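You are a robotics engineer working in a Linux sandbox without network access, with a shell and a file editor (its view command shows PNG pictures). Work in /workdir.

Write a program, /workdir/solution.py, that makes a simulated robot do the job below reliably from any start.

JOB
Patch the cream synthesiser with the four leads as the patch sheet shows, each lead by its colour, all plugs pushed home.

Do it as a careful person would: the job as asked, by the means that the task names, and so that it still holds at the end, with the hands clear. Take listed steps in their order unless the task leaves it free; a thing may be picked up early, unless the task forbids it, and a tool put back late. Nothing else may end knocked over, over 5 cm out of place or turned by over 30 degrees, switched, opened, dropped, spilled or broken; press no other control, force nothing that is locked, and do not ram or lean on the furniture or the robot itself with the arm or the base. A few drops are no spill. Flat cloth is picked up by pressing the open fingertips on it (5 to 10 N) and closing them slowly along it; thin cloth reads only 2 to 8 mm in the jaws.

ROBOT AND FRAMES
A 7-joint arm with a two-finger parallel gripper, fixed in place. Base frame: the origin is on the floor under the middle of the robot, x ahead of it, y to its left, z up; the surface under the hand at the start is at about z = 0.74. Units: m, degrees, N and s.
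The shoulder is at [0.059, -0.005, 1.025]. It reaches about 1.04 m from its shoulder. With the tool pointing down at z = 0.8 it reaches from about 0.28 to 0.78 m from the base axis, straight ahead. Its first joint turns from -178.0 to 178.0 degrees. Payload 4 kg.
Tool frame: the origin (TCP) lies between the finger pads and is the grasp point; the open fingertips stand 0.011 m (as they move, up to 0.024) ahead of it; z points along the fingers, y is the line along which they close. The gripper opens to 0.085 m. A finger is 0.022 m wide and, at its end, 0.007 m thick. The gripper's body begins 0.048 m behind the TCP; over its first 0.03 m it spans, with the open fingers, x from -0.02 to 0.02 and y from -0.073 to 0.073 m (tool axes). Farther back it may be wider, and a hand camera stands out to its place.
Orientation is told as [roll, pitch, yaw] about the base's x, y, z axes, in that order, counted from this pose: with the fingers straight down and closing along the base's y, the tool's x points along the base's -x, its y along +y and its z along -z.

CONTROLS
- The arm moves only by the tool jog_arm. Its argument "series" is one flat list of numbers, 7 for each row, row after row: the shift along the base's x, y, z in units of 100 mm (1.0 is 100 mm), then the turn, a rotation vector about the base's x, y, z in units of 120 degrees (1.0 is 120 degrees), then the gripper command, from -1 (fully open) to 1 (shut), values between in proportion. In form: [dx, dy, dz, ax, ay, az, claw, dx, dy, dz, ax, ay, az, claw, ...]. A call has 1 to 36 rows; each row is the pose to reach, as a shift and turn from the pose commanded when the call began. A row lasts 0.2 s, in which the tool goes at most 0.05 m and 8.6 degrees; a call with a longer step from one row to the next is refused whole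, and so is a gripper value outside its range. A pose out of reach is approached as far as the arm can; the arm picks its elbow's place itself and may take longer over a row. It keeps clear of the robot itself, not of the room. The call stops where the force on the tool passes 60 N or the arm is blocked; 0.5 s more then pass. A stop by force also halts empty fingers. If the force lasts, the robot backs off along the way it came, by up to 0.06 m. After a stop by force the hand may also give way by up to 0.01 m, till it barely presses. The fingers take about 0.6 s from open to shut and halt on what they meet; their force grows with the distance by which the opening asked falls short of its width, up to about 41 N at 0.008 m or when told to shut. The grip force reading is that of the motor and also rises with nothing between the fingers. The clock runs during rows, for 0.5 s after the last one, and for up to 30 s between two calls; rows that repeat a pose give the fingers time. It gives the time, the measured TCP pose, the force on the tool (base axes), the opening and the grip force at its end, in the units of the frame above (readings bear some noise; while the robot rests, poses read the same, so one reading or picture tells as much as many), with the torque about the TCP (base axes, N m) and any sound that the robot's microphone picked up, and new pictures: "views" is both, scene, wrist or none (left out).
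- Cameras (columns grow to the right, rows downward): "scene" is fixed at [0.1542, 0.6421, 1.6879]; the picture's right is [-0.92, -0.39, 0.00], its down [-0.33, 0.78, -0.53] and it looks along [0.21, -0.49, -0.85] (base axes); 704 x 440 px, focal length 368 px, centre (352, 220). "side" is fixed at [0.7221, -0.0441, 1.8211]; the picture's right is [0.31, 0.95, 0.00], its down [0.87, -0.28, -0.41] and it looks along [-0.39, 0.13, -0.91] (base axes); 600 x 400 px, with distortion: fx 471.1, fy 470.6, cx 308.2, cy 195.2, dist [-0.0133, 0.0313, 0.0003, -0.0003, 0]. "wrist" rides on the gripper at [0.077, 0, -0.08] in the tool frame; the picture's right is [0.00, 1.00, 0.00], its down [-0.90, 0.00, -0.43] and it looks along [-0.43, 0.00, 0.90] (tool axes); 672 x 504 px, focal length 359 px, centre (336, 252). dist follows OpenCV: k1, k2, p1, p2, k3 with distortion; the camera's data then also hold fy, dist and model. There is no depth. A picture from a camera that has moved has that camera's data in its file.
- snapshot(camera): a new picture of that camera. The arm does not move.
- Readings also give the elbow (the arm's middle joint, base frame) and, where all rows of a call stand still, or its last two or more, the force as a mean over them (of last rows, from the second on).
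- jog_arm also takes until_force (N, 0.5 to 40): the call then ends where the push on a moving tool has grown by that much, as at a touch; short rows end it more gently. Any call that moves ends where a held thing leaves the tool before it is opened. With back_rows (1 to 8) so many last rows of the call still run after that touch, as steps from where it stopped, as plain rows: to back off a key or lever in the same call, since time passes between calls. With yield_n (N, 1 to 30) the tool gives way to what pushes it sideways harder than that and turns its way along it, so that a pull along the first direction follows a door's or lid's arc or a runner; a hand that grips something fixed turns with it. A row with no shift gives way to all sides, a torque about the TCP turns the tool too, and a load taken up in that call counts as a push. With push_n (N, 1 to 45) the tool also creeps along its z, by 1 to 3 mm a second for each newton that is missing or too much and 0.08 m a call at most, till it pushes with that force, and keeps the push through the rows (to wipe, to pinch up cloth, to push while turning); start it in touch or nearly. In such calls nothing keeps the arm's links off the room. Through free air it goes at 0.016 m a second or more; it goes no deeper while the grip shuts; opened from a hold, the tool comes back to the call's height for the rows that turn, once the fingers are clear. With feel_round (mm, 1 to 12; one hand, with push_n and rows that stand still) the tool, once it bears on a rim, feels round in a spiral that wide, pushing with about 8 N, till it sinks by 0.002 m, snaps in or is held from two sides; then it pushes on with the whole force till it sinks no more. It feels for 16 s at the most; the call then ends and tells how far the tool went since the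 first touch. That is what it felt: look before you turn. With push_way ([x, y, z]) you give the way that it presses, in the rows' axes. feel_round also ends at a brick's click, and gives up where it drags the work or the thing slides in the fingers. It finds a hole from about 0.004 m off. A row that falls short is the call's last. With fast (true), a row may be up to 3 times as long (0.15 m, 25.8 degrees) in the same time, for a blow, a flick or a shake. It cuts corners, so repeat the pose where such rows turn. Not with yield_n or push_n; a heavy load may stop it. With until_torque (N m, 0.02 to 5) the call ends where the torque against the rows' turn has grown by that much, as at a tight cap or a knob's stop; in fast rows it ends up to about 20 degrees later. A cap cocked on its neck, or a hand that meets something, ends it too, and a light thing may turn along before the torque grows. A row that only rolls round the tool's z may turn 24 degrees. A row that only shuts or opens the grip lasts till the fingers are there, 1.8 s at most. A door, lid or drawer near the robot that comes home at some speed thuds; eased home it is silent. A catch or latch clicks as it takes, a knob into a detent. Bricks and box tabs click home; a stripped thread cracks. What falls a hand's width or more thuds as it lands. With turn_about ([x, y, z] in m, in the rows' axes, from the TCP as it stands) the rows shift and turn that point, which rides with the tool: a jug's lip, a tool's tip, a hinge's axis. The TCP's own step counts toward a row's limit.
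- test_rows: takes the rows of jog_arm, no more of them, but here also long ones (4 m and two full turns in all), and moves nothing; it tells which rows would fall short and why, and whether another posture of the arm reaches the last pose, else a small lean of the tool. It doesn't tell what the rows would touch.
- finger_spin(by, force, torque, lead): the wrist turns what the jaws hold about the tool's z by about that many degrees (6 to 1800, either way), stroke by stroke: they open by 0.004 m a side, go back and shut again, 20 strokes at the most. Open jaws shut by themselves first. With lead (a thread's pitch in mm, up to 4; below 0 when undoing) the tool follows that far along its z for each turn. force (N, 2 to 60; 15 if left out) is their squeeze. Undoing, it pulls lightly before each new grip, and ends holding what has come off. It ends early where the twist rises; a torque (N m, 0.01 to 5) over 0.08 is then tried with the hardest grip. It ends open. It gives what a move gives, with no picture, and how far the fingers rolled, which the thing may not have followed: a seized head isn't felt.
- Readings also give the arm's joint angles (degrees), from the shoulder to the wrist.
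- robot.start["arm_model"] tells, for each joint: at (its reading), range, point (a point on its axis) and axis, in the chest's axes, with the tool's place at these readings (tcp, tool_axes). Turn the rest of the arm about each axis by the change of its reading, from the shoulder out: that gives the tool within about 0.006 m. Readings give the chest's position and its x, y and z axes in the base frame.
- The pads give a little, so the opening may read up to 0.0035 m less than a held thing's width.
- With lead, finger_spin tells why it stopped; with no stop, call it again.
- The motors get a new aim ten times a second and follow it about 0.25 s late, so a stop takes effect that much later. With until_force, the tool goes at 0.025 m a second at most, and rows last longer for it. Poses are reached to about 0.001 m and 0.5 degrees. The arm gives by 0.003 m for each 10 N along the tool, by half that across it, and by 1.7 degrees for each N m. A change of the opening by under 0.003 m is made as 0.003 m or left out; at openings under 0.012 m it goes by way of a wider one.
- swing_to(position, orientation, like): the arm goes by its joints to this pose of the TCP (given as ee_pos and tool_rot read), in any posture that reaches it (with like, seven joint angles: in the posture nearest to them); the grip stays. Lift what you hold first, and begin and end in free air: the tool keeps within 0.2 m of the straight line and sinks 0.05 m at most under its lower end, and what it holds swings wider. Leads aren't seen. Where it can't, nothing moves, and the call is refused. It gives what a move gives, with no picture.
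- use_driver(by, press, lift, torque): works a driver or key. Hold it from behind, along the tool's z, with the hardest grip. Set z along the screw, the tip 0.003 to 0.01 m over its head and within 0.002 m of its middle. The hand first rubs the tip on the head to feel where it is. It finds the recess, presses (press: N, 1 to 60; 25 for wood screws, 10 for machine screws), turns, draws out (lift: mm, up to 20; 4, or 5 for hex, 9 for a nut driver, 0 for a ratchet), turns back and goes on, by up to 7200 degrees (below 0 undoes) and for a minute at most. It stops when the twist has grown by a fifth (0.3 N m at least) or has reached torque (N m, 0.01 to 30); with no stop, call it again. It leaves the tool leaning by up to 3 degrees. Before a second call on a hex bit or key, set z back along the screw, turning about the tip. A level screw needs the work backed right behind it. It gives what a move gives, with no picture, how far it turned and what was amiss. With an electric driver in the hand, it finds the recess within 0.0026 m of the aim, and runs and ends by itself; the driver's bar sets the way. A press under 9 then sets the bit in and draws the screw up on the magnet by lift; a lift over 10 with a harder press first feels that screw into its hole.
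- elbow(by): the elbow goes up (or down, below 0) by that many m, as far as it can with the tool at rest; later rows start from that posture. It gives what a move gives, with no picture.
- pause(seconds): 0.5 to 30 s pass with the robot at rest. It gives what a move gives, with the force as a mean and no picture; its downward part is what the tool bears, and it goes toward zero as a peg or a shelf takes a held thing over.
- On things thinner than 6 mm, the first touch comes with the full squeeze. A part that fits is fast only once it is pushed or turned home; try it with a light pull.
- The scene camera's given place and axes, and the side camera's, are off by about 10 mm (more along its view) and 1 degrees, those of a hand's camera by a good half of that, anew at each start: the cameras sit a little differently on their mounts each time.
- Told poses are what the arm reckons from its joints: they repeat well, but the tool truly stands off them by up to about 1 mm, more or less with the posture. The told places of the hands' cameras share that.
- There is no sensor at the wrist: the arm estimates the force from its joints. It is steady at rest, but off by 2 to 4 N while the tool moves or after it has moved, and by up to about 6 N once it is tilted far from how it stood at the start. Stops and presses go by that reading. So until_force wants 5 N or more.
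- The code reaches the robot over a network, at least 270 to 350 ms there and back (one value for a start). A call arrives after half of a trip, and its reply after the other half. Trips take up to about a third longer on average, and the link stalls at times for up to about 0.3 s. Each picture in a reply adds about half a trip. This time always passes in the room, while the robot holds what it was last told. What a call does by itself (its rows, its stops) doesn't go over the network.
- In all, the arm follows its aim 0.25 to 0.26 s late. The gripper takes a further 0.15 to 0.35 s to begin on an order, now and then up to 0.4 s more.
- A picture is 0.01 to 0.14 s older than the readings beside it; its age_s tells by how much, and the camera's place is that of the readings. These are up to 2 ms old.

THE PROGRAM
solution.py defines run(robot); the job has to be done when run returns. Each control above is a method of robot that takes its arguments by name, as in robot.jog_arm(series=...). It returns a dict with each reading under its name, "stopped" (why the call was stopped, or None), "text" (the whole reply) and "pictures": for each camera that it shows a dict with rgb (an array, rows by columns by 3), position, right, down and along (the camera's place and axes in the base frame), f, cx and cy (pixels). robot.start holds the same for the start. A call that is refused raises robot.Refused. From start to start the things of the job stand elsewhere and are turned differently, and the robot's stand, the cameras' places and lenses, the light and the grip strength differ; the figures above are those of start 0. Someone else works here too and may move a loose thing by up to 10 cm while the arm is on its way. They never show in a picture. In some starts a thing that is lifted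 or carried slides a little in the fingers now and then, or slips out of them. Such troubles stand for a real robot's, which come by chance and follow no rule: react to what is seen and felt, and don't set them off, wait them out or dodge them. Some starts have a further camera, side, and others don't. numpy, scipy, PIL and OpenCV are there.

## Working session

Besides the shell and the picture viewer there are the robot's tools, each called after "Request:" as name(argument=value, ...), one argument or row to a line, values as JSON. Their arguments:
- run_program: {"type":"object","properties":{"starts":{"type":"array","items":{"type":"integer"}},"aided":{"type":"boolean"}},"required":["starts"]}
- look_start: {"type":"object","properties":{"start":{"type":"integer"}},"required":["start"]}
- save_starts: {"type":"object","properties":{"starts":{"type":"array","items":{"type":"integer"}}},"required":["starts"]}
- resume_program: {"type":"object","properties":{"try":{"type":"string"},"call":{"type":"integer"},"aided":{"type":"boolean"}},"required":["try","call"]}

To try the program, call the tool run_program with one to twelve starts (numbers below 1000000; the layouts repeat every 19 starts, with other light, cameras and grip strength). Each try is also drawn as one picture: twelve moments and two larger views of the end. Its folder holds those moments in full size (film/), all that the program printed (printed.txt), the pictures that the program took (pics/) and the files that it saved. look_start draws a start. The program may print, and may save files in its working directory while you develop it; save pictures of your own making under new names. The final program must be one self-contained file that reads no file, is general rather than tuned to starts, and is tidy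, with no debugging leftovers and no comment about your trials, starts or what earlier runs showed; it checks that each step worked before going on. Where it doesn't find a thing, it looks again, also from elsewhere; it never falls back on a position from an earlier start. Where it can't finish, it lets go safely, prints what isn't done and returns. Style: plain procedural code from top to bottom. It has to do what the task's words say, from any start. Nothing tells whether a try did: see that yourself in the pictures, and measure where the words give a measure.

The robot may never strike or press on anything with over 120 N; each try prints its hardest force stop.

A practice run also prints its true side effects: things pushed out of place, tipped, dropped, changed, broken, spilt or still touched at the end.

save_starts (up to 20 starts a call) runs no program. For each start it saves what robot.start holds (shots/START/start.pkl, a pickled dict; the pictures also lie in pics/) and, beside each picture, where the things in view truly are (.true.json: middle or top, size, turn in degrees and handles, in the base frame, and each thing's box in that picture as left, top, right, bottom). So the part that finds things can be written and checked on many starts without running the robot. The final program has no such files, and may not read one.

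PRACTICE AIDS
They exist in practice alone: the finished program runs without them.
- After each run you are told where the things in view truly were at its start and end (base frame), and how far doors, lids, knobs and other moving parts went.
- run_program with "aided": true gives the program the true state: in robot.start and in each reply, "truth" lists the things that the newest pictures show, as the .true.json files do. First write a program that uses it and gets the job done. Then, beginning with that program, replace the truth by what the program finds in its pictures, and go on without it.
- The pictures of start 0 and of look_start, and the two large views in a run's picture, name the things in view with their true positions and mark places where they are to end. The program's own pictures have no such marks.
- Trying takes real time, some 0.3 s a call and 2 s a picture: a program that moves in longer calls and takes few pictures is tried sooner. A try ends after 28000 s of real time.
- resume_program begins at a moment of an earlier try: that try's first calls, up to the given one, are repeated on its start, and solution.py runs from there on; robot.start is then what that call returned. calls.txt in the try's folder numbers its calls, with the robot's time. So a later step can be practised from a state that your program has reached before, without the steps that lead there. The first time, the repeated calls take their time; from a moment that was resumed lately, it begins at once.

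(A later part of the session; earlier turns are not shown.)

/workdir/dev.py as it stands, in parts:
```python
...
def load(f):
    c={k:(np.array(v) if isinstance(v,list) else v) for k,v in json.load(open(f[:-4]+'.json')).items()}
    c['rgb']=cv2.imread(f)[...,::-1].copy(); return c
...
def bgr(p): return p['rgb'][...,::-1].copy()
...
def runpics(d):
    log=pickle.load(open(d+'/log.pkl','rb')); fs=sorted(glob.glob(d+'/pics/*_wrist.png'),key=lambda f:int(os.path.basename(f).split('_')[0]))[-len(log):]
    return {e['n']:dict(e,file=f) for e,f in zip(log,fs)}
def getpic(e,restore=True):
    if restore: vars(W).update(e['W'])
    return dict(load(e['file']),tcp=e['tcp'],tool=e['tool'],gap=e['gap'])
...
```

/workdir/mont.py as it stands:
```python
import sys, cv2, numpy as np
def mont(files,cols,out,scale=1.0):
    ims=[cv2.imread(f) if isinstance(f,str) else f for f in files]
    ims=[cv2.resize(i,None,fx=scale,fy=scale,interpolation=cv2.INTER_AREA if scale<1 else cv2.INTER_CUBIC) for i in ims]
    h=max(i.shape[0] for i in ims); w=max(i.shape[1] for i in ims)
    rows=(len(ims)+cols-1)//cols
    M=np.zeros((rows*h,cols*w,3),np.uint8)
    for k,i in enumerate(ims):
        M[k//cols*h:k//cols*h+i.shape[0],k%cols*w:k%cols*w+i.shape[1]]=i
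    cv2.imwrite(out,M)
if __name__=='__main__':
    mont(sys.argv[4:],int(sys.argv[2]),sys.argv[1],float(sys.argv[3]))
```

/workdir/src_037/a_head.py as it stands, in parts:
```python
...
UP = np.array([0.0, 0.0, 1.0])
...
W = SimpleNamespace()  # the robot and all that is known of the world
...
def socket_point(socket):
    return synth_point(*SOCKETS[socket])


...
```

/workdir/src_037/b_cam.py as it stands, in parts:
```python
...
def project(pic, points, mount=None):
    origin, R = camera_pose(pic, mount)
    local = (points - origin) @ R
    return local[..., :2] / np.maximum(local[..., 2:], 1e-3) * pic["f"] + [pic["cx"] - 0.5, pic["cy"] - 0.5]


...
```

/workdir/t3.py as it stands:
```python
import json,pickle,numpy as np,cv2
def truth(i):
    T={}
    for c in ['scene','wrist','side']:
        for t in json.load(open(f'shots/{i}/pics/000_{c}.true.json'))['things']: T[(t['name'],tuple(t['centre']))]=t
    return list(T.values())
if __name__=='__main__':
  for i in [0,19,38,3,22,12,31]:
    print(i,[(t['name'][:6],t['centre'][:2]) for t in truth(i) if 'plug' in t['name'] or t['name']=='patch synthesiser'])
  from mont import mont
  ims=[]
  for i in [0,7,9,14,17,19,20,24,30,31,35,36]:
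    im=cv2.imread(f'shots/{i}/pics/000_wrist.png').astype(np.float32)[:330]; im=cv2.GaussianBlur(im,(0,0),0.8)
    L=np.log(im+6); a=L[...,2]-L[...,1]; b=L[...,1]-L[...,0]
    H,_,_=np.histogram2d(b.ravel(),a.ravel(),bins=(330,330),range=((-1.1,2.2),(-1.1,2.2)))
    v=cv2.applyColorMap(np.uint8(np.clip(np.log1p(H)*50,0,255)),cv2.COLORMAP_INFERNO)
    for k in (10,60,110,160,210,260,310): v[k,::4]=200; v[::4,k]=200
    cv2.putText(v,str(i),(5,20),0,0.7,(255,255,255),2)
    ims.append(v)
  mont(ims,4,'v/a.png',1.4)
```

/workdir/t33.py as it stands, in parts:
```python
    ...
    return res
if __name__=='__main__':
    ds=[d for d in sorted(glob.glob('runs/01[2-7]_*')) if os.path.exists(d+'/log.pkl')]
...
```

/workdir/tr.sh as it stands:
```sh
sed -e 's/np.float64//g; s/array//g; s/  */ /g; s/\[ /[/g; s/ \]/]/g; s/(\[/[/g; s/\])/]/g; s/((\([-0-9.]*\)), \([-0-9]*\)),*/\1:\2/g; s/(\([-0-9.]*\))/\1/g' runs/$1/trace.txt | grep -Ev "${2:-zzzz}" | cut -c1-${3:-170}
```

Request:
run_program(
  starts=[75,76,77,78,79,80,81,82,83,84,85,86],
  aided=false,
)

```text
start 75: the program ran to its end; ended at 1066 s after 477 calls; force stops 0; side effects: none; picture: runs/037_start75/film.png
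truly, at the start (base frame, m): red patch lead middle [0.469, 0.409, 0.744]; red patch plug middle [0.337, 0.389, 0.747], turned 96.0 degrees; red patch plug middle [0.337, 0.429, 0.747], turned -95.0 degrees; blue patch lead middle [0.496, -0.189, 0.744]; blue patch plug middle [0.364, -0.212, 0.747], turned 102.0 degrees; blue patch plug middle [0.364, -0.172, 0.747], turned -97.0 degrees; yellow patch lead middle [0.497, -0.259, 0.744]; yellow patch plug middle [0.364, -0.28, 0.747], turned 110.0 degrees; yellow patch plug middle [0.364, -0.24, 0.747], turned -116.0 degrees; green patch lead middle [0.494, -0.33, 0.744]; green patch plug middle [0.362, -0.351, 0.747], turned 101.0 degrees; green patch plug middle [0.36, -0.311, 0.747], turned -100.0 degrees; patch synthesiser oscillator knob middle [0.547, 0.169, 0.807], turned to 135.0 degrees (shut 0.0, open 270.0); patch synthesiser filter knob middle [0.526, 0.087, 0.807], turned to 135.0 degrees (shut 0.0, open 270.0); patch synthesiser middle [0.453, 0.062, 0.77], turned -105.0 degrees; patch synthesiser modulator knob middle [0.504, 0.004, 0.807], turned to 135.0 degrees (shut 0.0, open 270.0)
truly, at the end (base frame, m): red patch lead middle [0.452, 0.183, 0.903]; red patch plug middle [0.502, 0.181, 0.806], turned -85.0 degrees; red patch plug middle [0.481, 0.098, 0.808], turned -169.0 degrees; blue patch lead middle [0.379, 0.034, 0.837]; blue patch plug middle [0.438, 0.109, 0.805], turned -129.0 degrees; blue patch plug middle [0.438, -0.066, 0.805], turned 103.0 degrees; yellow patch lead middle [0.4, 0.023, 0.925]; yellow patch plug middle [0.46, 0.016, 0.805], turned 151.0 degrees; yellow patch plug middle [0.353, -0.044, 0.805], turned 98.0 degrees; green patch lead middle [0.41, 0.093, 0.934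]; green patch plug middle [0.396, 0.121, 0.805], turned -110.0 degrees; green patch plug middle [0.417, 0.027, 0.805], turned 107.0 degrees
truly, parts that move: patch synthesiser oscillator knob turns from 0 (shut) to 270 (open) degrees: 135 at the start, 135 to 135 on the way, 135 at the end; patch synthesiser filter knob turns from 0 (shut) to 270 (open) degrees: 135 at the start, 135 to 135 on the way, 135 at the end; patch synthesiser modulator knob turns from 0 (shut) to 270 (open) degrees: 135 at the start, 135 to 135 on the way, 135 at the end; patch synthesiser amplifier knob turns from 0 (shut) to 270 (open) degrees: 135 at the start, 135 to 135 on the way, 135 at the end
All four leads are patched.

start 76: the program ran to its end; ended at 1278 s after 573 calls; force stops 0; side effects: none; picture: runs/037_start76/film.png
truly, at the start (base frame, m): red patch lead middle [0.457, 0.488, 0.744]; red patch plug middle [0.344, 0.418, 0.747], turned 119.0 degrees; red patch plug middle [0.328, 0.455, 0.747], turned -72.0 degrees; blue patch lead middle [0.427, -0.17, 0.744]; blue patch plug middle [0.297, -0.196, 0.747], turned 102.0 degrees; blue patch plug middle [0.295, -0.156, 0.747], turned -94.0 degrees; yellow patch lead middle [0.444, -0.246, 0.744]; yellow patch plug middle [0.313, -0.276, 0.747], turned 106.0 degrees; yellow patch plug middle [0.31, -0.236, 0.747], turned -96.0 degrees; green patch lead middle [0.441, -0.321, 0.744]; green patch plug middle [0.311, -0.351, 0.747], turned 103.0 degrees; green patch plug middle [0.308, -0.311, 0.747], turned -101.0 degrees; patch synthesiser oscillator knob middle [0.493, 0.183, 0.807], turned to 135.0 degrees (shut 0.0, open 270.0); patch synthesiser filter knob middle [0.483, 0.099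, 0.807], turned to 135.0 degrees (shut 0.0, open 270.0); patch synthesiser middle [0.415, 0.064, 0.77], turned -97.0 degrees; patch sheet middle [0.713, 0.17, 0.873], turned -94.0 degrees
truly, at the end (base frame, m): red patch lead middle [0.492, 0.13, 0.828]; red patch plug middle [0.446, 0.189, 0.805], turned -79.0 degrees; red patch plug middle [0.432, 0.105, 0.805], turned 117.0 degrees; blue patch lead middle [0.456, 0.023, 0.828]; blue patch plug middle [0.403, -0.063, 0.806], turned 74.0 degrees; blue patch plug middle [0.388, 0.112, 0.805], turned -36.0 degrees; yellow patch lead middle [0.392, -0.029, 0.837]; yellow patch plug middle [0.316, -0.048, 0.805], turned 98.0 degrees; yellow patch plug middle [0.417, 0.021, 0.805], turned 29.0 degrees; green patch lead middle [0.388, 0.12, 0.835]; green patch plug middle [0.345, 0.12, 0.805], turned -177.0 degrees; green patch plug middle [0.374, 0.029, 0.805], turned 93.0 degrees
truly, parts that move: patch synthesiser oscillator knob turns from 0 (shut) to 270 (open) degrees: 135 at the start, 135 to 135 on the way, 135 at the end; patch synthesiser filter knob turns from 0 (shut) to 270 (open) degrees: 135 at the start, 135 to 135 on the way, 135 at the end; patch synthesiser modulator knob turns from 0 (shut) to 270 (open) degrees: 135 at the start, 135 to 135 on the way, 135 at the end; patch synthesiser amplifier knob turns from 0 (shut) to 270 (open) degrees: 135 at the start, 135 to 135 on the way, 135 at the end
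All four leads are patched.

start 77: the program ran to its end; ended at 1188 s after 526 calls; force stops 0; side effects: none; picture: runs/037_start77/film.png
truly, at the start (base frame, m): red patch lead middle [0.615, 0.487, 0.744]; red patch plug middle [0.482, 0.477, 0.747], turned 91.0 degrees; red patch plug middle [0.485, 0.517, 0.747], turned -100.0 degrees; blue patch lead middle [0.61, -0.014, 0.744]; blue patch plug middle [0.503, -0.093, 0.747], turned 124.0 degrees; blue patch plug middle [0.484, -0.058, 0.747], turned -68.0 degrees; yellow patch lead middle [0.539, -0.144, 0.744]; yellow patch plug middle [0.407, -0.163, 0.747], turned 96.0 degrees; yellow patch plug middle [0.407, -0.123, 0.747], turned -96.0 degrees; green patch lead middle [0.582, -0.255, 0.744]; green patch plug middle [0.449, -0.248, 0.747], turned 85.0 degrees; green patch plug middle [0.457, -0.209, 0.747], turned -108.0 degrees; patch synthesiser middle [0.538, 0.231, 0.77], turned -82.0 degrees; patch synthesiser oscillator knob middle [0.585, 0.365, 0.807], turned to 135.0 degrees (shut 0.0, open 270.0); patch synthesiser filter knob middle [0.596, 0.281, 0.807], turned to 135.0 degrees (shut 0.0, open 270.0); patch synthesiser modulator knob middle [0.608, 0.197, 0.807], turned to 135.0 degrees (shut 0.0, open 270.0)
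truly, at the end (base frame, m): red patch lead middle [0.611, 0.324, 0.859]; red patch plug middle [0.54, 0.359, 0.805], turned -71.0 degrees; red patch plug middle [0.551, 0.275, 0.805], turned -76.0 degrees; blue patch lead middle [0.521, 0.2, 0.827]; blue patch plug middle [0.573, 0.107, 0.805], turned 109.0 degrees; blue patch plug middle [0.507, 0.269, 0.805], turned -42.0 degrees; yellow patch lead middle [0.499, 0.136, 0.831]; yellow patch plug middle [0.486, 0.095, 0.805], turned 116.0 degrees; yellow patch plug middle [0.562, 0.191, 0.805], turned -27.0 degrees; green patch lead middle [0.532, 0.177, 0.86]; green patch plug middle [0.518, 0.185, 0.805], turned 66.0 degrees; green patch plug middle [0.464, 0.263, 0.805], turned -116.0 degrees
truly, parts that move: patch synthesiser oscillator knob turns from 0 (shut) to 270 (open) degrees: 135 at the start, 135 to 135 on the way, 135 at the end; patch synthesiser filter knob turns from 0 (shut) to 270 (open) degrees: 135 at the start, 135 to 135 on the way, 135 at the end; patch synthesiser modulator knob turns from 0 (shut) to 270 (open) degrees: 135 at the start, 135 to 135 on the way, 135 at the end; patch synthesiser amplifier knob turns from 0 (shut) to 270 (open) degrees: 135 at the start, 135 to 135 on the way, 135 at the end
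All four leads are patched.

start 78: the program ran to its end; ended at 1103 s after 514 calls; force stops 1, the hardest at 60 N; side effects: none; picture: runs/037_start78/film.png
truly, at the start (base frame, m): red patch lead middle [0.464, 0.458, 0.744]; red patch plug middle [0.334, 0.483, 0.747], turned 76.0 degrees; red patch plug middle [0.347, 0.521, 0.747], turned -115.0 degrees; blue patch lead middle [0.511, -0.132, 0.744]; blue patch plug middle [0.38, -0.157, 0.747], turned 99.0 degrees; blue patch plug middle [0.379, -0.117, 0.747], turned -94.0 degrees; yellow patch lead middle [0.496, -0.207, 0.744]; yellow patch plug middle [0.364, -0.23, 0.747], turned 110.0 degrees; yellow patch plug middle [0.364, -0.19, 0.747], turned -122.0 degrees; green patch lead middle [0.52, -0.279, 0.744]; green patch plug middle [0.39, -0.308, 0.747], turned 104.0 degrees; green patch plug middle [0.386, -0.268, 0.747], turned -90.0 degrees
truly, at the end (base frame, m): red patch lead middle [0.436, 0.17, 0.844]; red patch plug middle [0.435, 0.279, 0.805], turned -46.0 degrees; red patch plug middle [0.458, 0.197, 0.805], turned -152.0 degrees; blue patch lead middle [0.441, 0.118, 0.838]; blue patch plug middle [0.415, 0.186, 0.806], turned -106.0 degrees; blue patch plug middle [0.502, 0.033, 0.805], turned 91.0 degrees; yellow patch lead middle [0.462, 0.03, 0.846]; yellow patch plug middle [0.417, 0.01, 0.805], turned 106.0 degrees; yellow patch plug middle [0.48, 0.115, 0.807], turned 77.0 degrees; green patch lead middle [0.411, 0.144, 0.862]; green patch plug middle [0.372, 0.174, 0.806], turned -69.0 degrees; green patch plug middle [0.437, 0.104, 0.805], turned 103.0 degrees
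truly, parts that move: patch synthesiser amplifier knob turns from 0 (shut) to 270 (open) degrees: 135 at the start, 135 to 135 on the way, 135 at the end; patch synthesiser modulator knob turns from 0 (shut) to 270 (open) degrees: 135 at the start, 135 to 135 on the way, 135 at the end; patch synthesiser filter knob turns from 0 (shut) to 270 (open) degrees: 135 at the start, 135 to 135 on the way, 135 at the end; patch synthesiser oscillator knob turns from 0 (shut) to 270 (open) degrees: 135 at the start, 135 to 135 on the way, 135 at the end
All four leads are patched.

start 79: the program ran to its end; ended at 1079 s after 499 calls; force stops 0; side effects: none; picture: runs/037_start79/film.png
truly, at the start (base frame, m): red patch lead middle [0.599, 0.575, 0.744]; red patch plug middle [0.48, 0.516, 0.747], turned 114.0 degrees; red patch plug middle [0.468, 0.554, 0.747], turned -78.0 degrees; blue patch lead middle [0.526, -0.066, 0.744]; blue patch plug middle [0.394, -0.086, 0.747], turned 96.0 degrees; blue patch plug middle [0.394, -0.046, 0.747], turned -96.0 degrees; yellow patch lead middle [0.547, -0.147, 0.744]; yellow patch plug middle [0.416, -0.173, 0.747], turned 99.0 degrees; yellow patch plug middle [0.414, -0.133, 0.747], turned -93.0 degrees; green patch lead middle [0.501, -0.236, 0.744]; green patch plug middle [0.37, -0.259, 0.747], turned 98.0 degrees; green patch plug middle [0.369, -0.219, 0.747], turned -95.0 degrees
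truly, at the end (base frame, m): red patch lead middle [0.447, 0.225, 0.832]; red patch plug middle [0.471, 0.237, 0.805], turned 34.0 degrees; red patch plug middle [0.444, 0.317, 0.806], turned -57.0 degrees; blue patch lead middle [0.478, 0.141, 0.826]; blue patch plug middle [0.525, 0.076, 0.805], turned 117.0 degrees; blue patch plug middle [0.429, 0.223, 0.805], turned 27.0 degrees; yellow patch lead middle [0.428, 0.151, 0.852]; yellow patch plug middle [0.498, 0.156, 0.805], turned 151.0 degrees; yellow patch plug middle [0.441, 0.048, 0.805], turned 120.0 degrees; green patch lead middle [0.379, 0.15, 0.825]; green patch plug middle [0.387, 0.209, 0.805], turned -31.0 degrees; green patch plug middle [0.456, 0.142, 0.805], turned 133.0 degrees
truly, parts that move: patch synthesiser amplifier knob turns from 0 (shut) to 270 (open) degrees: 135 at the start, 135 to 135 on the way, 135 at the end; patch synthesiser filter knob turns from 0 (shut) to 270 (open) degrees: 135 at the start, 135 to 135 on the way, 135 at the end; patch synthesiser modulator knob turns from 0 (shut) to 270 (open) degrees: 135 at the start, 135 to 135 on the way, 135 at the end; patch synthesiser oscillator knob turns from 0 (shut) to 270 (open) degrees: 135 at the start, 135 to 135 on the way, 135 at the end
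All four leads are patched.

start 80: the program ran to its end; ended at 1057 s after 479 calls; force stops 0; side effects: none; picture: runs/037_start80/film.png
truly, at the start (base frame, m): red patch lead middle [0.589, 0.42, 0.744]; red patch plug middle [0.46, 0.453, 0.747], turned 73.0 degrees; red patch plug middle [0.476, 0.49, 0.747], turned -119.0 degrees; blue patch lead middle [0.546, -0.139, 0.744]; blue patch plug middle [0.414, -0.162, 0.747], turned 102.0 degrees; blue patch plug middle [0.414, -0.122, 0.747], turned -97.0 degrees; yellow patch lead middle [0.547, -0.21, 0.744]; yellow patch plug middle [0.414, -0.23, 0.747], turned 126.0 degrees; yellow patch plug middle [0.414, -0.19, 0.747], turned -111.0 degrees; green patch lead middle [0.546, -0.281, 0.744]; green patch plug middle [0.414, -0.298, 0.747], turned 98.0 degrees; green patch plug middle [0.414, -0.258, 0.747], turned -101.0 degrees; patch synthesiser modulator knob middle [0.559, 0.05, 0.807], turned to 135.0 degrees (shut 0.0, open 270.0); patch synthesiser amplifier knob middle [0.534, -0.031, 0.807], turned to 135.0 degrees (shut 0.0, open 270.0); patch synthesiser filter knob middle [0.585, 0.131, 0.807], turned to 135.0 degrees (shut 0.0, open 270.0); patch synthesiser middle [0.511, 0.11, 0.77], turned -108.0 degrees
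truly, at the end (base frame, m): red patch lead middle [0.512, 0.132, 0.84]; red patch plug middle [0.567, 0.225, 0.805], turned -75.0 degrees; red patch plug middle [0.541, 0.145, 0.805], turned -166.0 degrees; blue patch lead middle [0.446, 0.071, 0.84]; blue patch plug middle [0.5, 0.158, 0.805], turned -16.0 degrees; blue patch plug middle [0.49, -0.017, 0.805], turned 70.0 degrees; yellow patch lead middle [0.45, 0.107, 0.849]; yellow patch plug middle [0.515, 0.064, 0.805], turned 135.0 degrees; yellow patch plug middle [0.406, 0.01, 0.805], turned 104.0 degrees; green patch lead middle [0.459, 0.171, 0.83]; green patch plug middle [0.458, 0.171, 0.805], turned -60.0 degrees; green patch plug middle [0.474, 0.077, 0.805], turned 97.0 degrees
truly, parts that move: patch synthesiser modulator knob turns from 0 (shut) to 270 (open) degrees: 135 at the start, 135 to 135 on the way, 135 at the end; patch synthesiser amplifier knob turns from 0 (shut) to 270 (open) degrees: 135 at the start, 135 to 135 on the way, 135 at the end; patch synthesiser filter knob turns from 0 (shut) to 270 (open) degrees: 135 at the start, 135 to 135 on the way, 135 at the end; patch synthesiser oscillator knob turns from 0 (shut) to 270 (open) degrees: 135 at the start, 135 to 135 on the way, 135 at the end
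All four leads are patched.

start 81: the program ran to its end; ended at 1097 s after 510 calls; force stops 0; side effects: none; picture: runs/037_start81/film.png
truly, at the start (base frame, m): red patch lead middle [0.434, 0.594, 0.744]; red patch plug middle [0.318, 0.53, 0.747], turned 116.0 degrees; red patch plug middle [0.304, 0.568, 0.747], turned -75.0 degrees; blue patch lead middle [0.548, -0.069, 0.743]; blue patch plug middle [0.414, -0.067, 0.747], turned -121.0 degrees; blue patch plug middle [0.421, -0.028, 0.747], turned -120.0 degrees; yellow patch lead middle [0.428, -0.028, 0.745]; yellow patch plug middle [0.293, -0.033, 0.747], turned 81.0 degrees; yellow patch plug middle [0.3, 0.007, 0.747], turned 81.0 degrees; green patch lead middle [0.473, -0.127, 0.746]; green patch plug middle [0.363, -0.201, 0.747], turned -72.0 degrees; green patch plug middle [0.344, -0.165, 0.747], turned -65.0 degrees
truly, at the end (base frame, m): red patch lead middle [0.432, 0.286, 0.839]; red patch plug middle [0.45, 0.285, 0.805], turned -74.0 degrees; red patch plug middle [0.458, 0.369, 0.805], turned -51.0 degrees; blue patch lead middle [0.382, 0.22, 0.857]; blue patch plug middle [0.433, 0.116, 0.805], turned 106.0 degrees; blue patch plug middle [0.406, 0.289, 0.805], turned 66.0 degrees; yellow patch lead middle [0.404, 0.201, 0.833]; yellow patch plug middle [0.346, 0.124, 0.805], turned 144.0 degrees; yellow patch plug middle [0.441, 0.2, 0.805], turned -162.0 degrees; green patch lead middle [0.408, 0.227, 0.846]; green patch plug middle [0.398, 0.204, 0.805], turned 100.0 degrees; green patch plug middle [0.362, 0.293, 0.805], turned 90.0 degrees
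truly, parts that move: patch synthesiser amplifier knob turns from 0 (shut) to 270 (open) degrees: 135 at the start, 135 to 135 on the way, 135 at the end; patch synthesiser modulator knob turns from 0 (shut) to 270 (open) degrees: 135 at the start, 135 to 135 on the way, 135 at the end; patch synthesiser filter knob turns from 0 (shut) to 270 (open) degrees: 135 at the start, 135 to 135 on the way, 135 at the end; patch synthesiser oscillator knob turns from 0 (shut) to 270 (open) degrees: 135 at the start, 135 to 135 on the way, 135 at the end
All four leads are patched.

start 82: the program ran to its end; ended at 1176 s after 540 calls; force stops 0; side effects: none; picture: runs/037_start82/film.png
truly, at the start (base frame, m): red patch lead middle [0.526, 0.395, 0.744]; red patch plug middle [0.399, 0.435, 0.747], turned -135.0 degrees; red patch plug middle [0.417, 0.471, 0.747], turned -123.0 degrees; blue patch lead middle [0.475, -0.059, 0.744]; blue patch plug middle [0.347, -0.098, 0.747], turned 104.0 degrees; blue patch plug middle [0.341, -0.059, 0.747], turned -87.0 degrees; yellow patch lead middle [0.422, -0.208, 0.744]; yellow patch plug middle [0.29, -0.224, 0.747], turned 99.0 degrees; yellow patch plug middle [0.291, -0.183, 0.747], turned -99.0 degrees; green patch lead middle [0.461, -0.283, 0.744]; green patch plug middle [0.328, -0.296, 0.747], turned 94.0 degrees; green patch plug middle [0.33, -0.256, 0.747], turned -119.0 degrees; patch synthesiser amplifier knob middle [0.547, 0.071, 0.807], turned to 135.0 degrees (shut 0.0, open 270.0); patch synthesiser modulator knob middle [0.527, 0.153, 0.807], turned to 135.0 degrees (shut 0.0, open 270.0); patch sheet middle [0.765, 0.072, 0.873], turned -82.0 degrees; patch synthesiser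 middle [0.454, 0.179, 0.77], turned -76.0 degrees
truly, at the end (base frame, m): red patch lead middle [0.458, 0.212, 0.849]; red patch plug middle [0.461, 0.225, 0.805], turned 61.0 degrees; red patch plug middle [0.44, 0.307, 0.805], turned -57.0 degrees; blue patch lead middle [0.462, 0.13, 0.825]; blue patch plug middle [0.503, 0.06, 0.805], turned 104.0 degrees; blue patch plug middle [0.419, 0.214, 0.805], turned 25.0 degrees; yellow patch lead middle [0.423, 0.08, 0.832]; yellow patch plug middle [0.417, 0.038, 0.805], turned 103.0 degrees; yellow patch plug middle [0.482, 0.142, 0.805], turned -16.0 degrees; green patch lead middle [0.386, 0.213, 0.833]; green patch plug middle [0.376, 0.203, 0.805], turned -71.0 degrees; green patch plug middle [0.439, 0.132, 0.805], turned 102.0 degrees
truly, parts that move: patch synthesiser amplifier knob turns from 0 (shut) to 270 (open) degrees: 135 at the start, 135 to 135 on the way, 135 at the end; patch synthesiser modulator knob turns from 0 (shut) to 270 (open) degrees: 135 at the start, 135 to 135 on the way, 135 at the end; patch synthesiser filter knob turns from 0 (shut) to 270 (open) degrees: 135 at the start, 135 to 135 on the way, 135 at the end; patch synthesiser oscillator knob turns from 0 (shut) to 270 (open) degrees: 135 at the start, 135 to 135 on the way, 135 at the end
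All four leads are patched.

start 83: the program ran to its end; ended at 1094 s after 501 calls; force stops 0; side effects: none; picture: runs/037_start83/film.png
truly, at the start (base frame, m): red patch lead middle [0.497, 0.423, 0.744]; red patch plug middle [0.367, 0.453, 0.747], turned 74.0 degrees; red patch plug middle [0.382, 0.491, 0.747], turned -117.0 degrees; blue patch lead middle [0.52, -0.123, 0.744]; blue patch plug middle [0.386, -0.116, 0.747], turned 84.0 degrees; blue patch plug middle [0.395, -0.077, 0.747], turned -108.0 degrees; yellow patch lead middle [0.455, -0.209, 0.744]; yellow patch plug middle [0.322, -0.221, 0.747], turned 93.0 degrees; yellow patch plug middle [0.324, -0.181, 0.747], turned -100.0 degrees; green patch lead middle [0.498, -0.288, 0.744]; green patch plug middle [0.365, -0.302, 0.747], turned 95.0 degrees; green patch plug middle [0.367, -0.262, 0.747], turned -99.0 degrees; patch synthesiser amplifier knob middle [0.498, 0.059, 0.807], turned to 135.0 degrees (shut 0.0, open 270.0); patch synthesiser modulator knob middle [0.482, 0.143, 0.807], turned to 135.0 degrees (shut 0.0, open 270.0)
truly, at the end (base frame, m): red patch lead middle [0.358, 0.223, 0.832]; red patch plug middle [0.42, 0.217, 0.805], turned -82.0 degrees; red patch plug middle [0.403, 0.3, 0.805], turned -48.0 degrees; blue patch lead middle [0.367, 0.125, 0.839]; blue patch plug middle [0.377, 0.209, 0.805], turned -85.0 degrees; blue patch plug middle [0.453, 0.051, 0.805], turned 124.0 degrees; yellow patch lead middle [0.354, 0.132, 0.857]; yellow patch plug middle [0.437, 0.134, 0.805], turned -169.0 degrees; yellow patch plug middle [0.367, 0.033, 0.805], turned 107.0 degrees; green patch lead middle [0.348, 0.21, 0.832]; green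 patch plug middle [0.334, 0.2, 0.805], turned -82.0 degrees; green patch plug middle [0.393, 0.125, 0.805], turned 116.0 degrees
truly, parts that move: patch synthesiser amplifier knob turns from 0 (shut) to 270 (open) degrees: 135 at the start, 135 to 135 on the way, 135 at the end; patch synthesiser modulator knob turns from 0 (shut) to 270 (open) degrees: 135 at the start, 135 to 135 on the way, 135 at the end; patch synthesiser filter knob turns from 0 (shut) to 270 (open) degrees: 135 at the start, 135 to 135 on the way, 135 at the end; patch synthesiser oscillator knob turns from 0 (shut) to 270 (open) degrees: 135 at the start, 135 to 135 on the way, 135 at the end
All four leads are patched.

start 84: the program ran to its end; ended at 1840 s after 823 calls; force stops 0; side effects: none; picture: runs/037_start84/film.png
truly, at the start (base frame, m): red patch lead middle [0.619, 0.661, 0.744]; red patch plug middle [0.518, 0.574, 0.747], turned 128.0 degrees; red patch plug middle [0.496, 0.608, 0.747], turned -63.0 degrees; blue patch lead middle [0.629, -0.078, 0.744]; blue patch plug middle [0.499, -0.046, 0.747], turned -121.0 degrees; blue patch plug middle [0.515, -0.009, 0.747], turned -120.0 degrees; yellow patch lead middle [0.539, -0.11, 0.745]; yellow patch plug middle [0.406, -0.118, 0.747], turned 87.0 degrees; yellow patch plug middle [0.409, -0.078, 0.747], turned 88.0 degrees; green patch lead middle [0.628, -0.176, 0.744]; green patch plug middle [0.498, -0.205, 0.747], turned 103.0 degrees; green patch plug middle [0.495, -0.166, 0.747], turned 99.0 degrees; patch synthesiser middle [0.53, 0.231, 0.77], turned -93.0 degrees; patch synthesiser filter knob middle [0.596, 0.27, 0.807], turned to 135.0 degrees (shut 0.0, open 270.0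); patch synthesiser oscillator knob middle [0.601, 0.355, 0.807], turned to 135.0 degrees (shut 0.0, open 270.0); patch synthesiser modulator knob middle [0.591, 0.185, 0.807], turned to 135.0 degrees (shut 0.0, open 270.0)
truly, at the end (base frame, m): red patch lead middle [0.602, 0.326, 0.84]; red patch plug middle [0.557, 0.254, 0.805], turned 132.0 degrees; red patch plug middle [0.556, 0.338, 0.805], turned -63.0 degrees; blue patch lead middle [0.528, 0.169, 0.891]; blue patch plug middle [0.513, 0.253, 0.805], turned 10.0 degrees; blue patch plug middle [0.559, 0.084, 0.805], turned -80.0 degrees; yellow patch lead middle [0.523, 0.143, 0.893]; yellow patch plug middle [0.558, 0.169, 0.805], turned 128.0 degrees; yellow patch plug middle [0.471, 0.083, 0.805], turned 113.0 degrees; green patch lead middle [0.509, 0.171, 0.835]; green patch plug middle [0.469, 0.253, 0.805], turned -96.0 degrees; green patch plug middle [0.514, 0.168, 0.805], turned 85.0 degrees
truly, parts that move: patch synthesiser filter knob turns from 0 (shut) to 270 (open) degrees: 135 at the start, 135 to 135 on the way, 135 at the end; patch synthesiser oscillator knob turns from 0 (shut) to 270 (open) degrees: 135 at the start, 135 to 135 on the way, 135 at the end; patch synthesiser modulator knob turns from 0 (shut) to 270 (open) degrees: 135 at the start, 135 to 135 on the way, 135 at the end; patch synthesiser amplifier knob turns from 0 (shut) to 270 (open) degrees: 135 at the start, 133.5 to 135 on the way, 133.5 at the end
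All four leads are patched.

start 85: the program ran to its end; ended at 1607 s after 746 calls; force stops 0; side effects: none; picture: runs/037_start85/film.png
truly, at the start (base frame, m): red patch lead middle [0.538, 0.441, 0.744]; red patch plug middle [0.406, 0.427, 0.747], turned 93.0 degrees; red patch plug middle [0.408, 0.467, 0.747], turned -98.0 degrees; blue patch lead middle [0.465, -0.139, 0.744]; blue patch plug middle [0.333, -0.154, 0.747], turned 97.0 degrees; blue patch plug middle [0.334, -0.114, 0.747], turned -98.0 degrees; yellow patch lead middle [0.453, -0.216, 0.744]; yellow patch plug middle [0.32, -0.227, 0.747], turned 93.0 degrees; yellow patch plug middle [0.323, -0.187, 0.747], turned -105.0 degrees; green patch lead middle [0.446, -0.308, 0.744]; green patch plug middle [0.313, -0.305, 0.747], turned 91.0 degrees; green patch plug middle [0.319, -0.266, 0.747], turned -106.0 degrees; patch synthesiser modulator knob middle [0.508, 0.054, 0.807], turned to 135.0 degrees (shut 0.0, open 270.0); patch synthesiser filter knob middle [0.514, 0.139, 0.807], turned to 135.0 degrees (shut 0.0, open 270.0); patch synthesiser amplifier knob middle [0.503, -0.03, 0.807], turned to 135.0 degrees (shut 0.0, open 270.0); patch synthesiser middle [0.447, 0.101, 0.77], turned -94.0 degrees
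truly, at the end (base frame, m): red patch lead middle [0.441, 0.23, 0.83]; red patch plug middle [0.467, 0.142, 0.805], turned -152.0 degrees; red patch plug middle [0.473, 0.227, 0.805], turned -58.0 degrees; blue patch lead middle [0.45, 0.092, 0.84]; blue patch plug middle [0.457, -0.028, 0.805], turned 68.0 degrees; blue patch plug middle [0.424, 0.145, 0.805], turned -48.0 degrees; yellow patch lead middle [0.448, 0.01, 0.851]; yellow patch plug middle [0.369, -0.022, 0.805], turned 106.0 degrees; yellow patch plug middle [0.462, 0.057, 0.805], turned 24.0 degrees; green patch lead middle [0.328, 0.1, 0.872]; green patch plug middle [0.379, 0.147, 0.805], turned -90.0 degrees; green patch plug middle [0.418, 0.06, 0.805], turned 110.0 degrees
truly, parts that move: patch synthesiser modulator knob turns from 0 (shut) to 270 (open) degrees: 135 at the start, 135 to 135 on the way, 135 at the end; patch synthesiser filter knob turns from 0 (shut) to 270 (open) degrees: 135 at the start, 135 to 135.2 on the way, 135.2 at the end; patch synthesiser amplifier knob turns from 0 (shut) to 270 (open) degrees: 135 at the start, 135 to 135 on the way, 135 at the end; patch synthesiser oscillator knob turns from 0 (shut) to 270 (open) degrees: 135 at the start, 135 to 135 on the way, 135 at the end
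All four leads are patched.

start 86: the program ran to its end; ended at 1199 s after 550 calls; force stops 0; side effects: none; picture: runs/037_start86/film.png
truly, at the start (base frame, m): red patch lead middle [0.448, 0.562, 0.744]; red patch plug middle [0.318, 0.532, 0.747], turned 100.0 degrees; red patch plug middle [0.315, 0.572, 0.747], turned -91.0 degrees; blue patch lead middle [0.49, -0.004, 0.744]; blue patch plug middle [0.361, -0.036, 0.747], turned 102.0 degrees; blue patch plug middle [0.357, 0.004, 0.747], turned -90.0 degrees; yellow patch lead middle [0.439, -0.088, 0.744]; yellow patch plug middle [0.307, -0.109, 0.747], turned 97.0 degrees; yellow patch plug middle [0.307, -0.069, 0.747], turned -96.0 degrees; green patch lead middle [0.448, -0.203, 0.744]; green patch plug middle [0.314, -0.206, 0.747], turned 90.0 degrees; green patch plug middle [0.32, -0.166, 0.747], turned -104.0 degrees; patch synthesiser filter knob middle [0.483, 0.27, 0.807], turned to 135.0 degrees (shut 0.0, open 270.0); patch synthesiser oscillator knob middle [0.478, 0.354, 0.807], turned to 135.0 degrees (shut 0.0, open 270.0); patch synthesiser middle [0.421, 0.224, 0.77], turned -87.0 degrees; patch synthesiser modulator knob middle [0.487, 0.185, 0.807], turned to 135.0 degrees (shut 0.0, open 270.0)
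truly, at the end (base frame, m): red patch lead middle [0.414, 0.264, 0.831]; red patch plug middle [0.437, 0.267, 0.805], turned 45.0 degrees; red patch plug middle [0.432, 0.352, 0.805], turned -64.0 degrees; blue patch lead middle [0.416, 0.19, 0.832]; blue patch plug middle [0.446, 0.098, 0.806], turned 87.0 degrees; blue patch plug middle [0.393, 0.265, 0.805], turned 117.0 degrees; yellow patch lead middle [0.364, 0.132, 0.833]; yellow patch plug middle [0.358, 0.093, 0.805], turned 116.0 degrees; yellow patch plug middle [0.441, 0.182, 0.805], turned 45.0 degrees; green patch lead middle [0.375, 0.166, 0.848]; green patch plug middle [0.397, 0.18, 0.805], turned 102.0 degrees; green patch plug middle [0.349, 0.263, 0.806], turned -65.0 degrees
truly, parts that move: patch synthesiser filter knob turns from 0 (shut) to 270 (open) degrees: 135 at the start, 135 to 135 on the way, 135 at the end; patch synthesiser oscillator knob turns from 0 (shut) to 270 (open) degrees: 135 at the start, 135 to 135 on the way, 135 at the end; patch synthesiser modulator knob turns from 0 (shut) to 270 (open) degrees: 135 at the start, 135 to 135 on the way, 135 at the end; patch synthesiser amplifier knob turns from 0 (shut) to 270 (open) degrees: 135 at the start, 135 to 135 on the way, 135 at the end
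All four leads are patched.
```

```bash
cd /workdir; for d in runs/037_*; do echo -n "${d:9}: "; awk '$3~/^[A-Z]+[0-9]?$/ && $3!="TEXT"{printf "%s@%s ",$3,$1}' $d/trace.txt; echo; done; for s in 75 78; do echo == $s; sh tr.sh 037_start$s ' (offset|holes|wires|gripped|slid|aim|hold|again|carried|leant|entered|survey|corner) ' 330 | cut -c1-330; done
```

```text
start75: SNAG@267 SNAG@272 SNAG@277 SNAG@283 SNAG@288 
start76: NOPLAN@101 LEANSTOP@469 TAUT@507 TAUT@514 MOVED@532 REGRIP@542 
start77: NOLEAN@55 REGRIP@499 
start78: REGRIP@124 TRAPPED@469 
start79: REGRIP@133 REGRIP@358 
start80: NOLEAN@51 
start81: REGRIP@242 
start82: NOLEAN@172 NOPICK@194 MISS@237 REGRIP@508 
start83: REGRIP@243 REGRIP@335 TRAPPED@440 
start84: NOPLAN@81 TAUT@420 TAUT@430 TAUT@440 TAUT@450 GIVEUP@452 SNAG@469 MOVED@478 GIVEUP@494 TAUT@532 GIVEUP@543 TAUT@586 TAUT@597 TAUT@607 GIVEUP@609 MOVED@627 NOPICK@635 BLOCKED@654 NOPICK@656 MOVED@707 NOPICK@733 REGRIP@780 
start85: NOPLAN@82 TAUT@283 GIVEUP@298 NOPICK@324 SNAG@575 TRAPPED@638 TRAPPED@680 
start86: MISS@383 MISS@388 TAUT@484 
== 75
30 74 known [0.4527 0.0609 0.7978 -1.8274] [0.0112 -0.0108 0.0074 -0.0054 -0.0063 -0.0026] {'red': [(0, 0), (1, 0)], 'blue': [(1, 1), (3, 0)], 'yellow': [(2, 0), (3, 2)], 'green': [(1, 2), (2, 1)]} {'red': [0.3569, 0.4127, 0.7398], 'blue': [0.3742, -0.1947, 0.7398], 'yellow': [0.3679, -0.263 , 0.7398], 'green': [0.3661, -0.3348,
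38 88 plan 3.3078 (0, False, 0, 0.046) 0.024 True (3, 0) [-26. 26. 5. 122. -5. 31. -146.]
74 173 TEXT None : snap
75 175 pushed True [9.1:8 5.3:7 2.8:6 0.2:8] [0.0004 0.0018 -0.0308] [-2.2 2.7 15.3]
91 208 plan 2.4647 (15, False, 0, 0.046) 0.024 True (1, 1) [-19. 37. 3. 101. 12. 49. -127.]
145 320 TEXT None : snap
146 322 pushed True [11.8:14 7.4:12 4.9:12 2.0:12] [-0.0004 0.0003 -0.0301] [-2.6 0. 19.9]
162 357 plan 1.5997 (50, False, 0, 0.046) 0.024 False (0, 0) [33. 67. -10. 53. -18. 99. 145.]
188 417 TEXT None : snap
189 418 pushed True [11.3:12 6.4:9 4.0:10 1.1:10] [0.0002 -0.0007 -0.0299] [-3.6 -2.5 20.3]
208 461 plan 2.086 (0, False, 0, 0.046) 0.024 True (1, 0) [39. 41. 0. 90. 1. 48. 100.]
260 563 TEXT None : snap
261 565 pushed True [8.4:7 5.3:7 2.9:7 1.2:10] [-0.0003 -0.0006 -0.0297] [-4.5 -2.9 20.2]
267 576 SNAG [0.0003 -0.0016 0.0874]
272 587 SNAG [0.0187 0.063 0.0583]
277 601 SNAG [-0.0156 -0.0583 0.0827]
283 616 SNAG [0.0241 0.0825 0.0353]
288 629 SNAG [-0.0663 0.016 0.0458]
302 670 plan 1.5028 (55, False, 0, 0.046) 0.024 False (3, 2) [-13. 64. 20. 65. 7. 97. -150.]
326 727 TEXT None : snap
327 728 pushed True [8.1:8 5.4:9 2.1:7 0.0:10] [0.0003 0.0021 -0.031] [0.4 2.4 20.1]
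343 764 plan 1.7293 (46, False, -10, 0.046) 0.024 False (2, 0) [-0. 40. 11. 110. 35. 53. -125.]
373 827 TEXT None : snap
374 829 pushed True [12.5:15 9.7:16 6.3:15 4.2:15 1.9:18] [-0.0001 0.0008 -0.029] [-0.9 1.9 20.7]
389 861 plan 2.359 (50, False, 0, 0.046) 0.024 False (2, 1) [-22. 65. 15. 60. 13. 98. -148.]
410 914 TEXT None : snap
411 915 pushed True [11.0:15 6.2:10 3.1:10 1.0:12] [0.0001 0.001 -0.03] [-2.8 0.4 20.8]
426 950 plan 1.3882 (55, False, 0, 0.046) 0.024 False (1, 2) [22. 34. 10. 100. 6. 31. -36.]
452 1002 TEXT None : snap
453 1004 pushed True [11.6:15 6.8:11 3.1:9 0.6:10] [-0.0004 -0.0009 -0.0304] [-3.7 -2.9 20.7]
475 1060 inspect 5 [((3, 0), 0.0, 0.6451), ((1, 1), -0.0005, 0.6499), ((0, 0), -0.0005, 0.6623), ((1, 0), 0.0015, 0.649), ((3, 2), -0.0005, 0.638), ((2, 0), -0.0005, 0.6575), ((2, 1), -0.0005, 0.65), ((1, 2), -0.0005, 0.6684)]
477 1065 swingforce [3.5 3.5 3.5 3.6 3.9]
== 78
29 68 known [0.4507 0.1511 0.7978 -1.3053] [0.0009 0.0022 0.0022 0.0095 -0.0006 0.004] {'red': [(0, 0), (1, 0)], 'blue': [(1, 1), (3, 0)], 'yellow': [(2, 0), (3, 2)], 'green': [(1, 2), (2, 1)]} {'red': [0.3598, 0.5199, 0.7398], 'blue': [0.3875, -0.139 , 0.7398], 'yellow': [0.3681, -0.2133, 0.7398], 'green': [0.3925, -0.2918, 0.7
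37 82 plan 1.5315 (55, False, 0, 0.046) 0.024 False (3, 0) [3. 64. 29. 71. -7. 100. -154.]
60 139 TEXT None : snap
61 140 pushed True [8.2:6 5.2:6 2.0:6] [0.0001 0.0008 -0.0304] [-2.5 -0.5 8.8]
79 180 plan 2.5935 (15, False, 0, 0.046) 0.024 True (1, 1) [-4. 36. 4. 102. 9. 52. -143.]
124 280 REGRIP 0.0137 [-0.9 0.7 -1.9]
130 290 TEXT None : snap
131 291 pushed True [9.3:10 8.1:13 6.9:19 1.4:12 -1.1:13 -3.1:16] [0. 0.0003 -0.0341] [-2.4 -2.8 17.8]
147 323 plan 1.7207 (55, False, 0, 0.046) 0.024 False (3, 2) [-12. 66. 22. 65. 4. 100. -151.]
168 377 TEXT None : snap
169 379 pushed True [8.0:7 4.9:7 2.1:7] [0.0004 0.0001 -0.0296] [-3.8 -0.5 13.7]
185 417 plan 2.5614 (15, False, 0, 0.046) 0.024 True (2, 0) [-14. 27. 2. 122. 20. 36. -124.]
245 546 TEXT None : snap
246 547 pushed True [11.0:14 7.7:11 5.1:11 1.8:11] [-0.0008 -0.0006 -0.0294] [-3.6 -3.5 17.9]
261 579 plan 1.1748 (55, False, 0, 0.046) 0.024 False (0, 0) [32. 71. -9. 51. -35. 93. 132.]
284 632 TEXT None : snap
285 634 pushed True [11.3:14 7.7:11 5.0:12 1.5:11] [0.001 -0.0004 -0.0303] [1.2 -2.6 21.6]
304 679 plan 1.918 (15, False, 0, 0.046) 0.024 True (1, 0) [43. 47. -1. 78. -15. 55. 97.]
352 773 TEXT None : snap
353 774 pushed True [9.5:9 6.8:10 3.4:10 1.2:11] [0.0001 -0.0005 -0.0298] [-0.7 -1.4 21.6]
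369 814 plan 1.7527 (55, False, 0, 0.046) 0.024 False (2, 1) [-15. 68. 18. 56. 10. 103. -148.]
390 862 pushed False [7.7:7 5.0:10 3.9:12 3.5:18 3.2:23] [-0.0004 0.0016 -0.0278] [-4.1 -0.1 22.7]
395 868 shifted 0.067 0.0076 [-1.1 -0.1 -4.4]
402 878 TEXT stopped in row 3: the force on the tool passed its limit at 60 N (the readings are from after the stop); the commanded pose is now the measured one : snap
stops so far: 1, the hardest at 60 N
stopped in row 3: the force on the t
403 880 pushed True [7.0:5 7.0:12 5.7:16 5.7:22 5.7:29 5.3:35 2.8:4] [0.0003 0.0003 -0.0283] [-2.6 0.1 3.]
406 884 stays -0.0005 0.626597
426 930 plan 2.3356 (40, False, -10, 0.046) 0.024 False (1, 2) [7. 46. 8. 90. 21. 67. -121.]
456 994 pushed False [9.6:10 5.8:8 5.0:12 4.2:18 3.7:23] [0.002 -0.0012 -0.0273] [2.9 -1.6 32.3]
461 1001 shifted 0.067 0.0065 [2.2 0.7 6.8]
467 1010 pushed False [9.4:10 9.4:17 8.7:22 7.8:29 7.8:36 7.7:43] [0.0006 0.0003 -0.0233] [-0.9 1.2 49.7]
469 1012 TRAPPED
473 1018 shifted 0.046 0.0141 [5.2 -0.1 8.5]
475 1021 sweep [0.7038 0.7104 0.] 27
479 1027 swept [-0.5 -4.8 3.6]
489 1042 TEXT None : snap
stops so far: 1, the hardest at 60 N
490 1043 pushed True [8.6:10 5.0:10 2.8:11] [0.0005 -0.0006 -0.0296] [4.9 -2.1 19.6]
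512 1098 inspect 5 [((3, 0), 0.002, 0.6206), ((1, 1), 0.001, 0.6462), ((3, 2), 0.0005, 0.6332), ((2, 0), 0.001, 0.6321), ((0, 0), 0.0005, 0.6711), ((1, 0), 0.002, 0.6538), ((2, 1), 0.0, 0.6389), ((1, 2), 0.0015, 0.6173)]
514 1103 swingforce [6. 6. 6. 6.4 6.6]
```

```bash
cd /workdir; cat > t52.py <<'E'
exec(open('dev.py').read())
from collections import Counter
fin=Counter()
for d in sorted(glob.glob('runs/0[23][0-9]_*')):
    if not os.path.exists(d+'/log.pkl'): continue
    L=pickle.load(open(d+'/log.pkl','rb'))
    hist={}
    for e in L:
        if not e['truth'] or e['W'].get('synth') is None: continue
        W.synth=e['W']['synth']
        for s in e['W']['seated']:
            for t in e['truth']:
                if 'patch plug' in t['name'] and t.get('tilt',90)<8 and np.linalg.norm(np.array(t['centre'][:2])-socket_point(s)[:2])<0.008:
                    h=hist.setdefault(s,[])
                    if not h or h[-1][1]!=t['centre'][2]: h.append((e['n'],t['centre'][2]))
    for s,h in hist.items():
        fin[h[-1][1]]+=1
        if max(z for _,z in h)>0.8065: print(d[5:],s,[(n,round(z*1000-800)) for n,z in h][:9])
print(fin)
E
python3 t52.py; cat > t53.py <<'E'
exec(open('dev.py').read())
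def crops(d,n,socks,k=5,z=5):
    P=runpics('runs/'+d); ims=[]
    for s in socks:
        for m in [m for m in sorted(P) if m<=n][-k:]:
            pic=getpic(P[m]); c=project(pic,socket_point(s)+0.008*UP).astype(int)
            im=cv2.getRectSubPix(bgr(pic),(48,48),(float(c[0]),float(c[1]))); im=cv2.resize(im,None,fx=z,fy=z,interpolation=cv2.INTER_CUBIC)
            cv2.putText(im,'%s %s'%(d[-2:],s),(3,14),0,0.5,(255,0,255),1); ims.append(im)
    return ims
if __name__=='__main__':
    mont(crops('037_start75',475,[(1,0),(0,0)])+crops('037_start78',512,[(2,0),(1,0)]),5,'v/a.png',1)
E
python3 t53.py
```

```text
034_start67 (1, 1) [(9, 8)]
Counter({0.805: 223, 0.806: 16, 0.808: 1})
```

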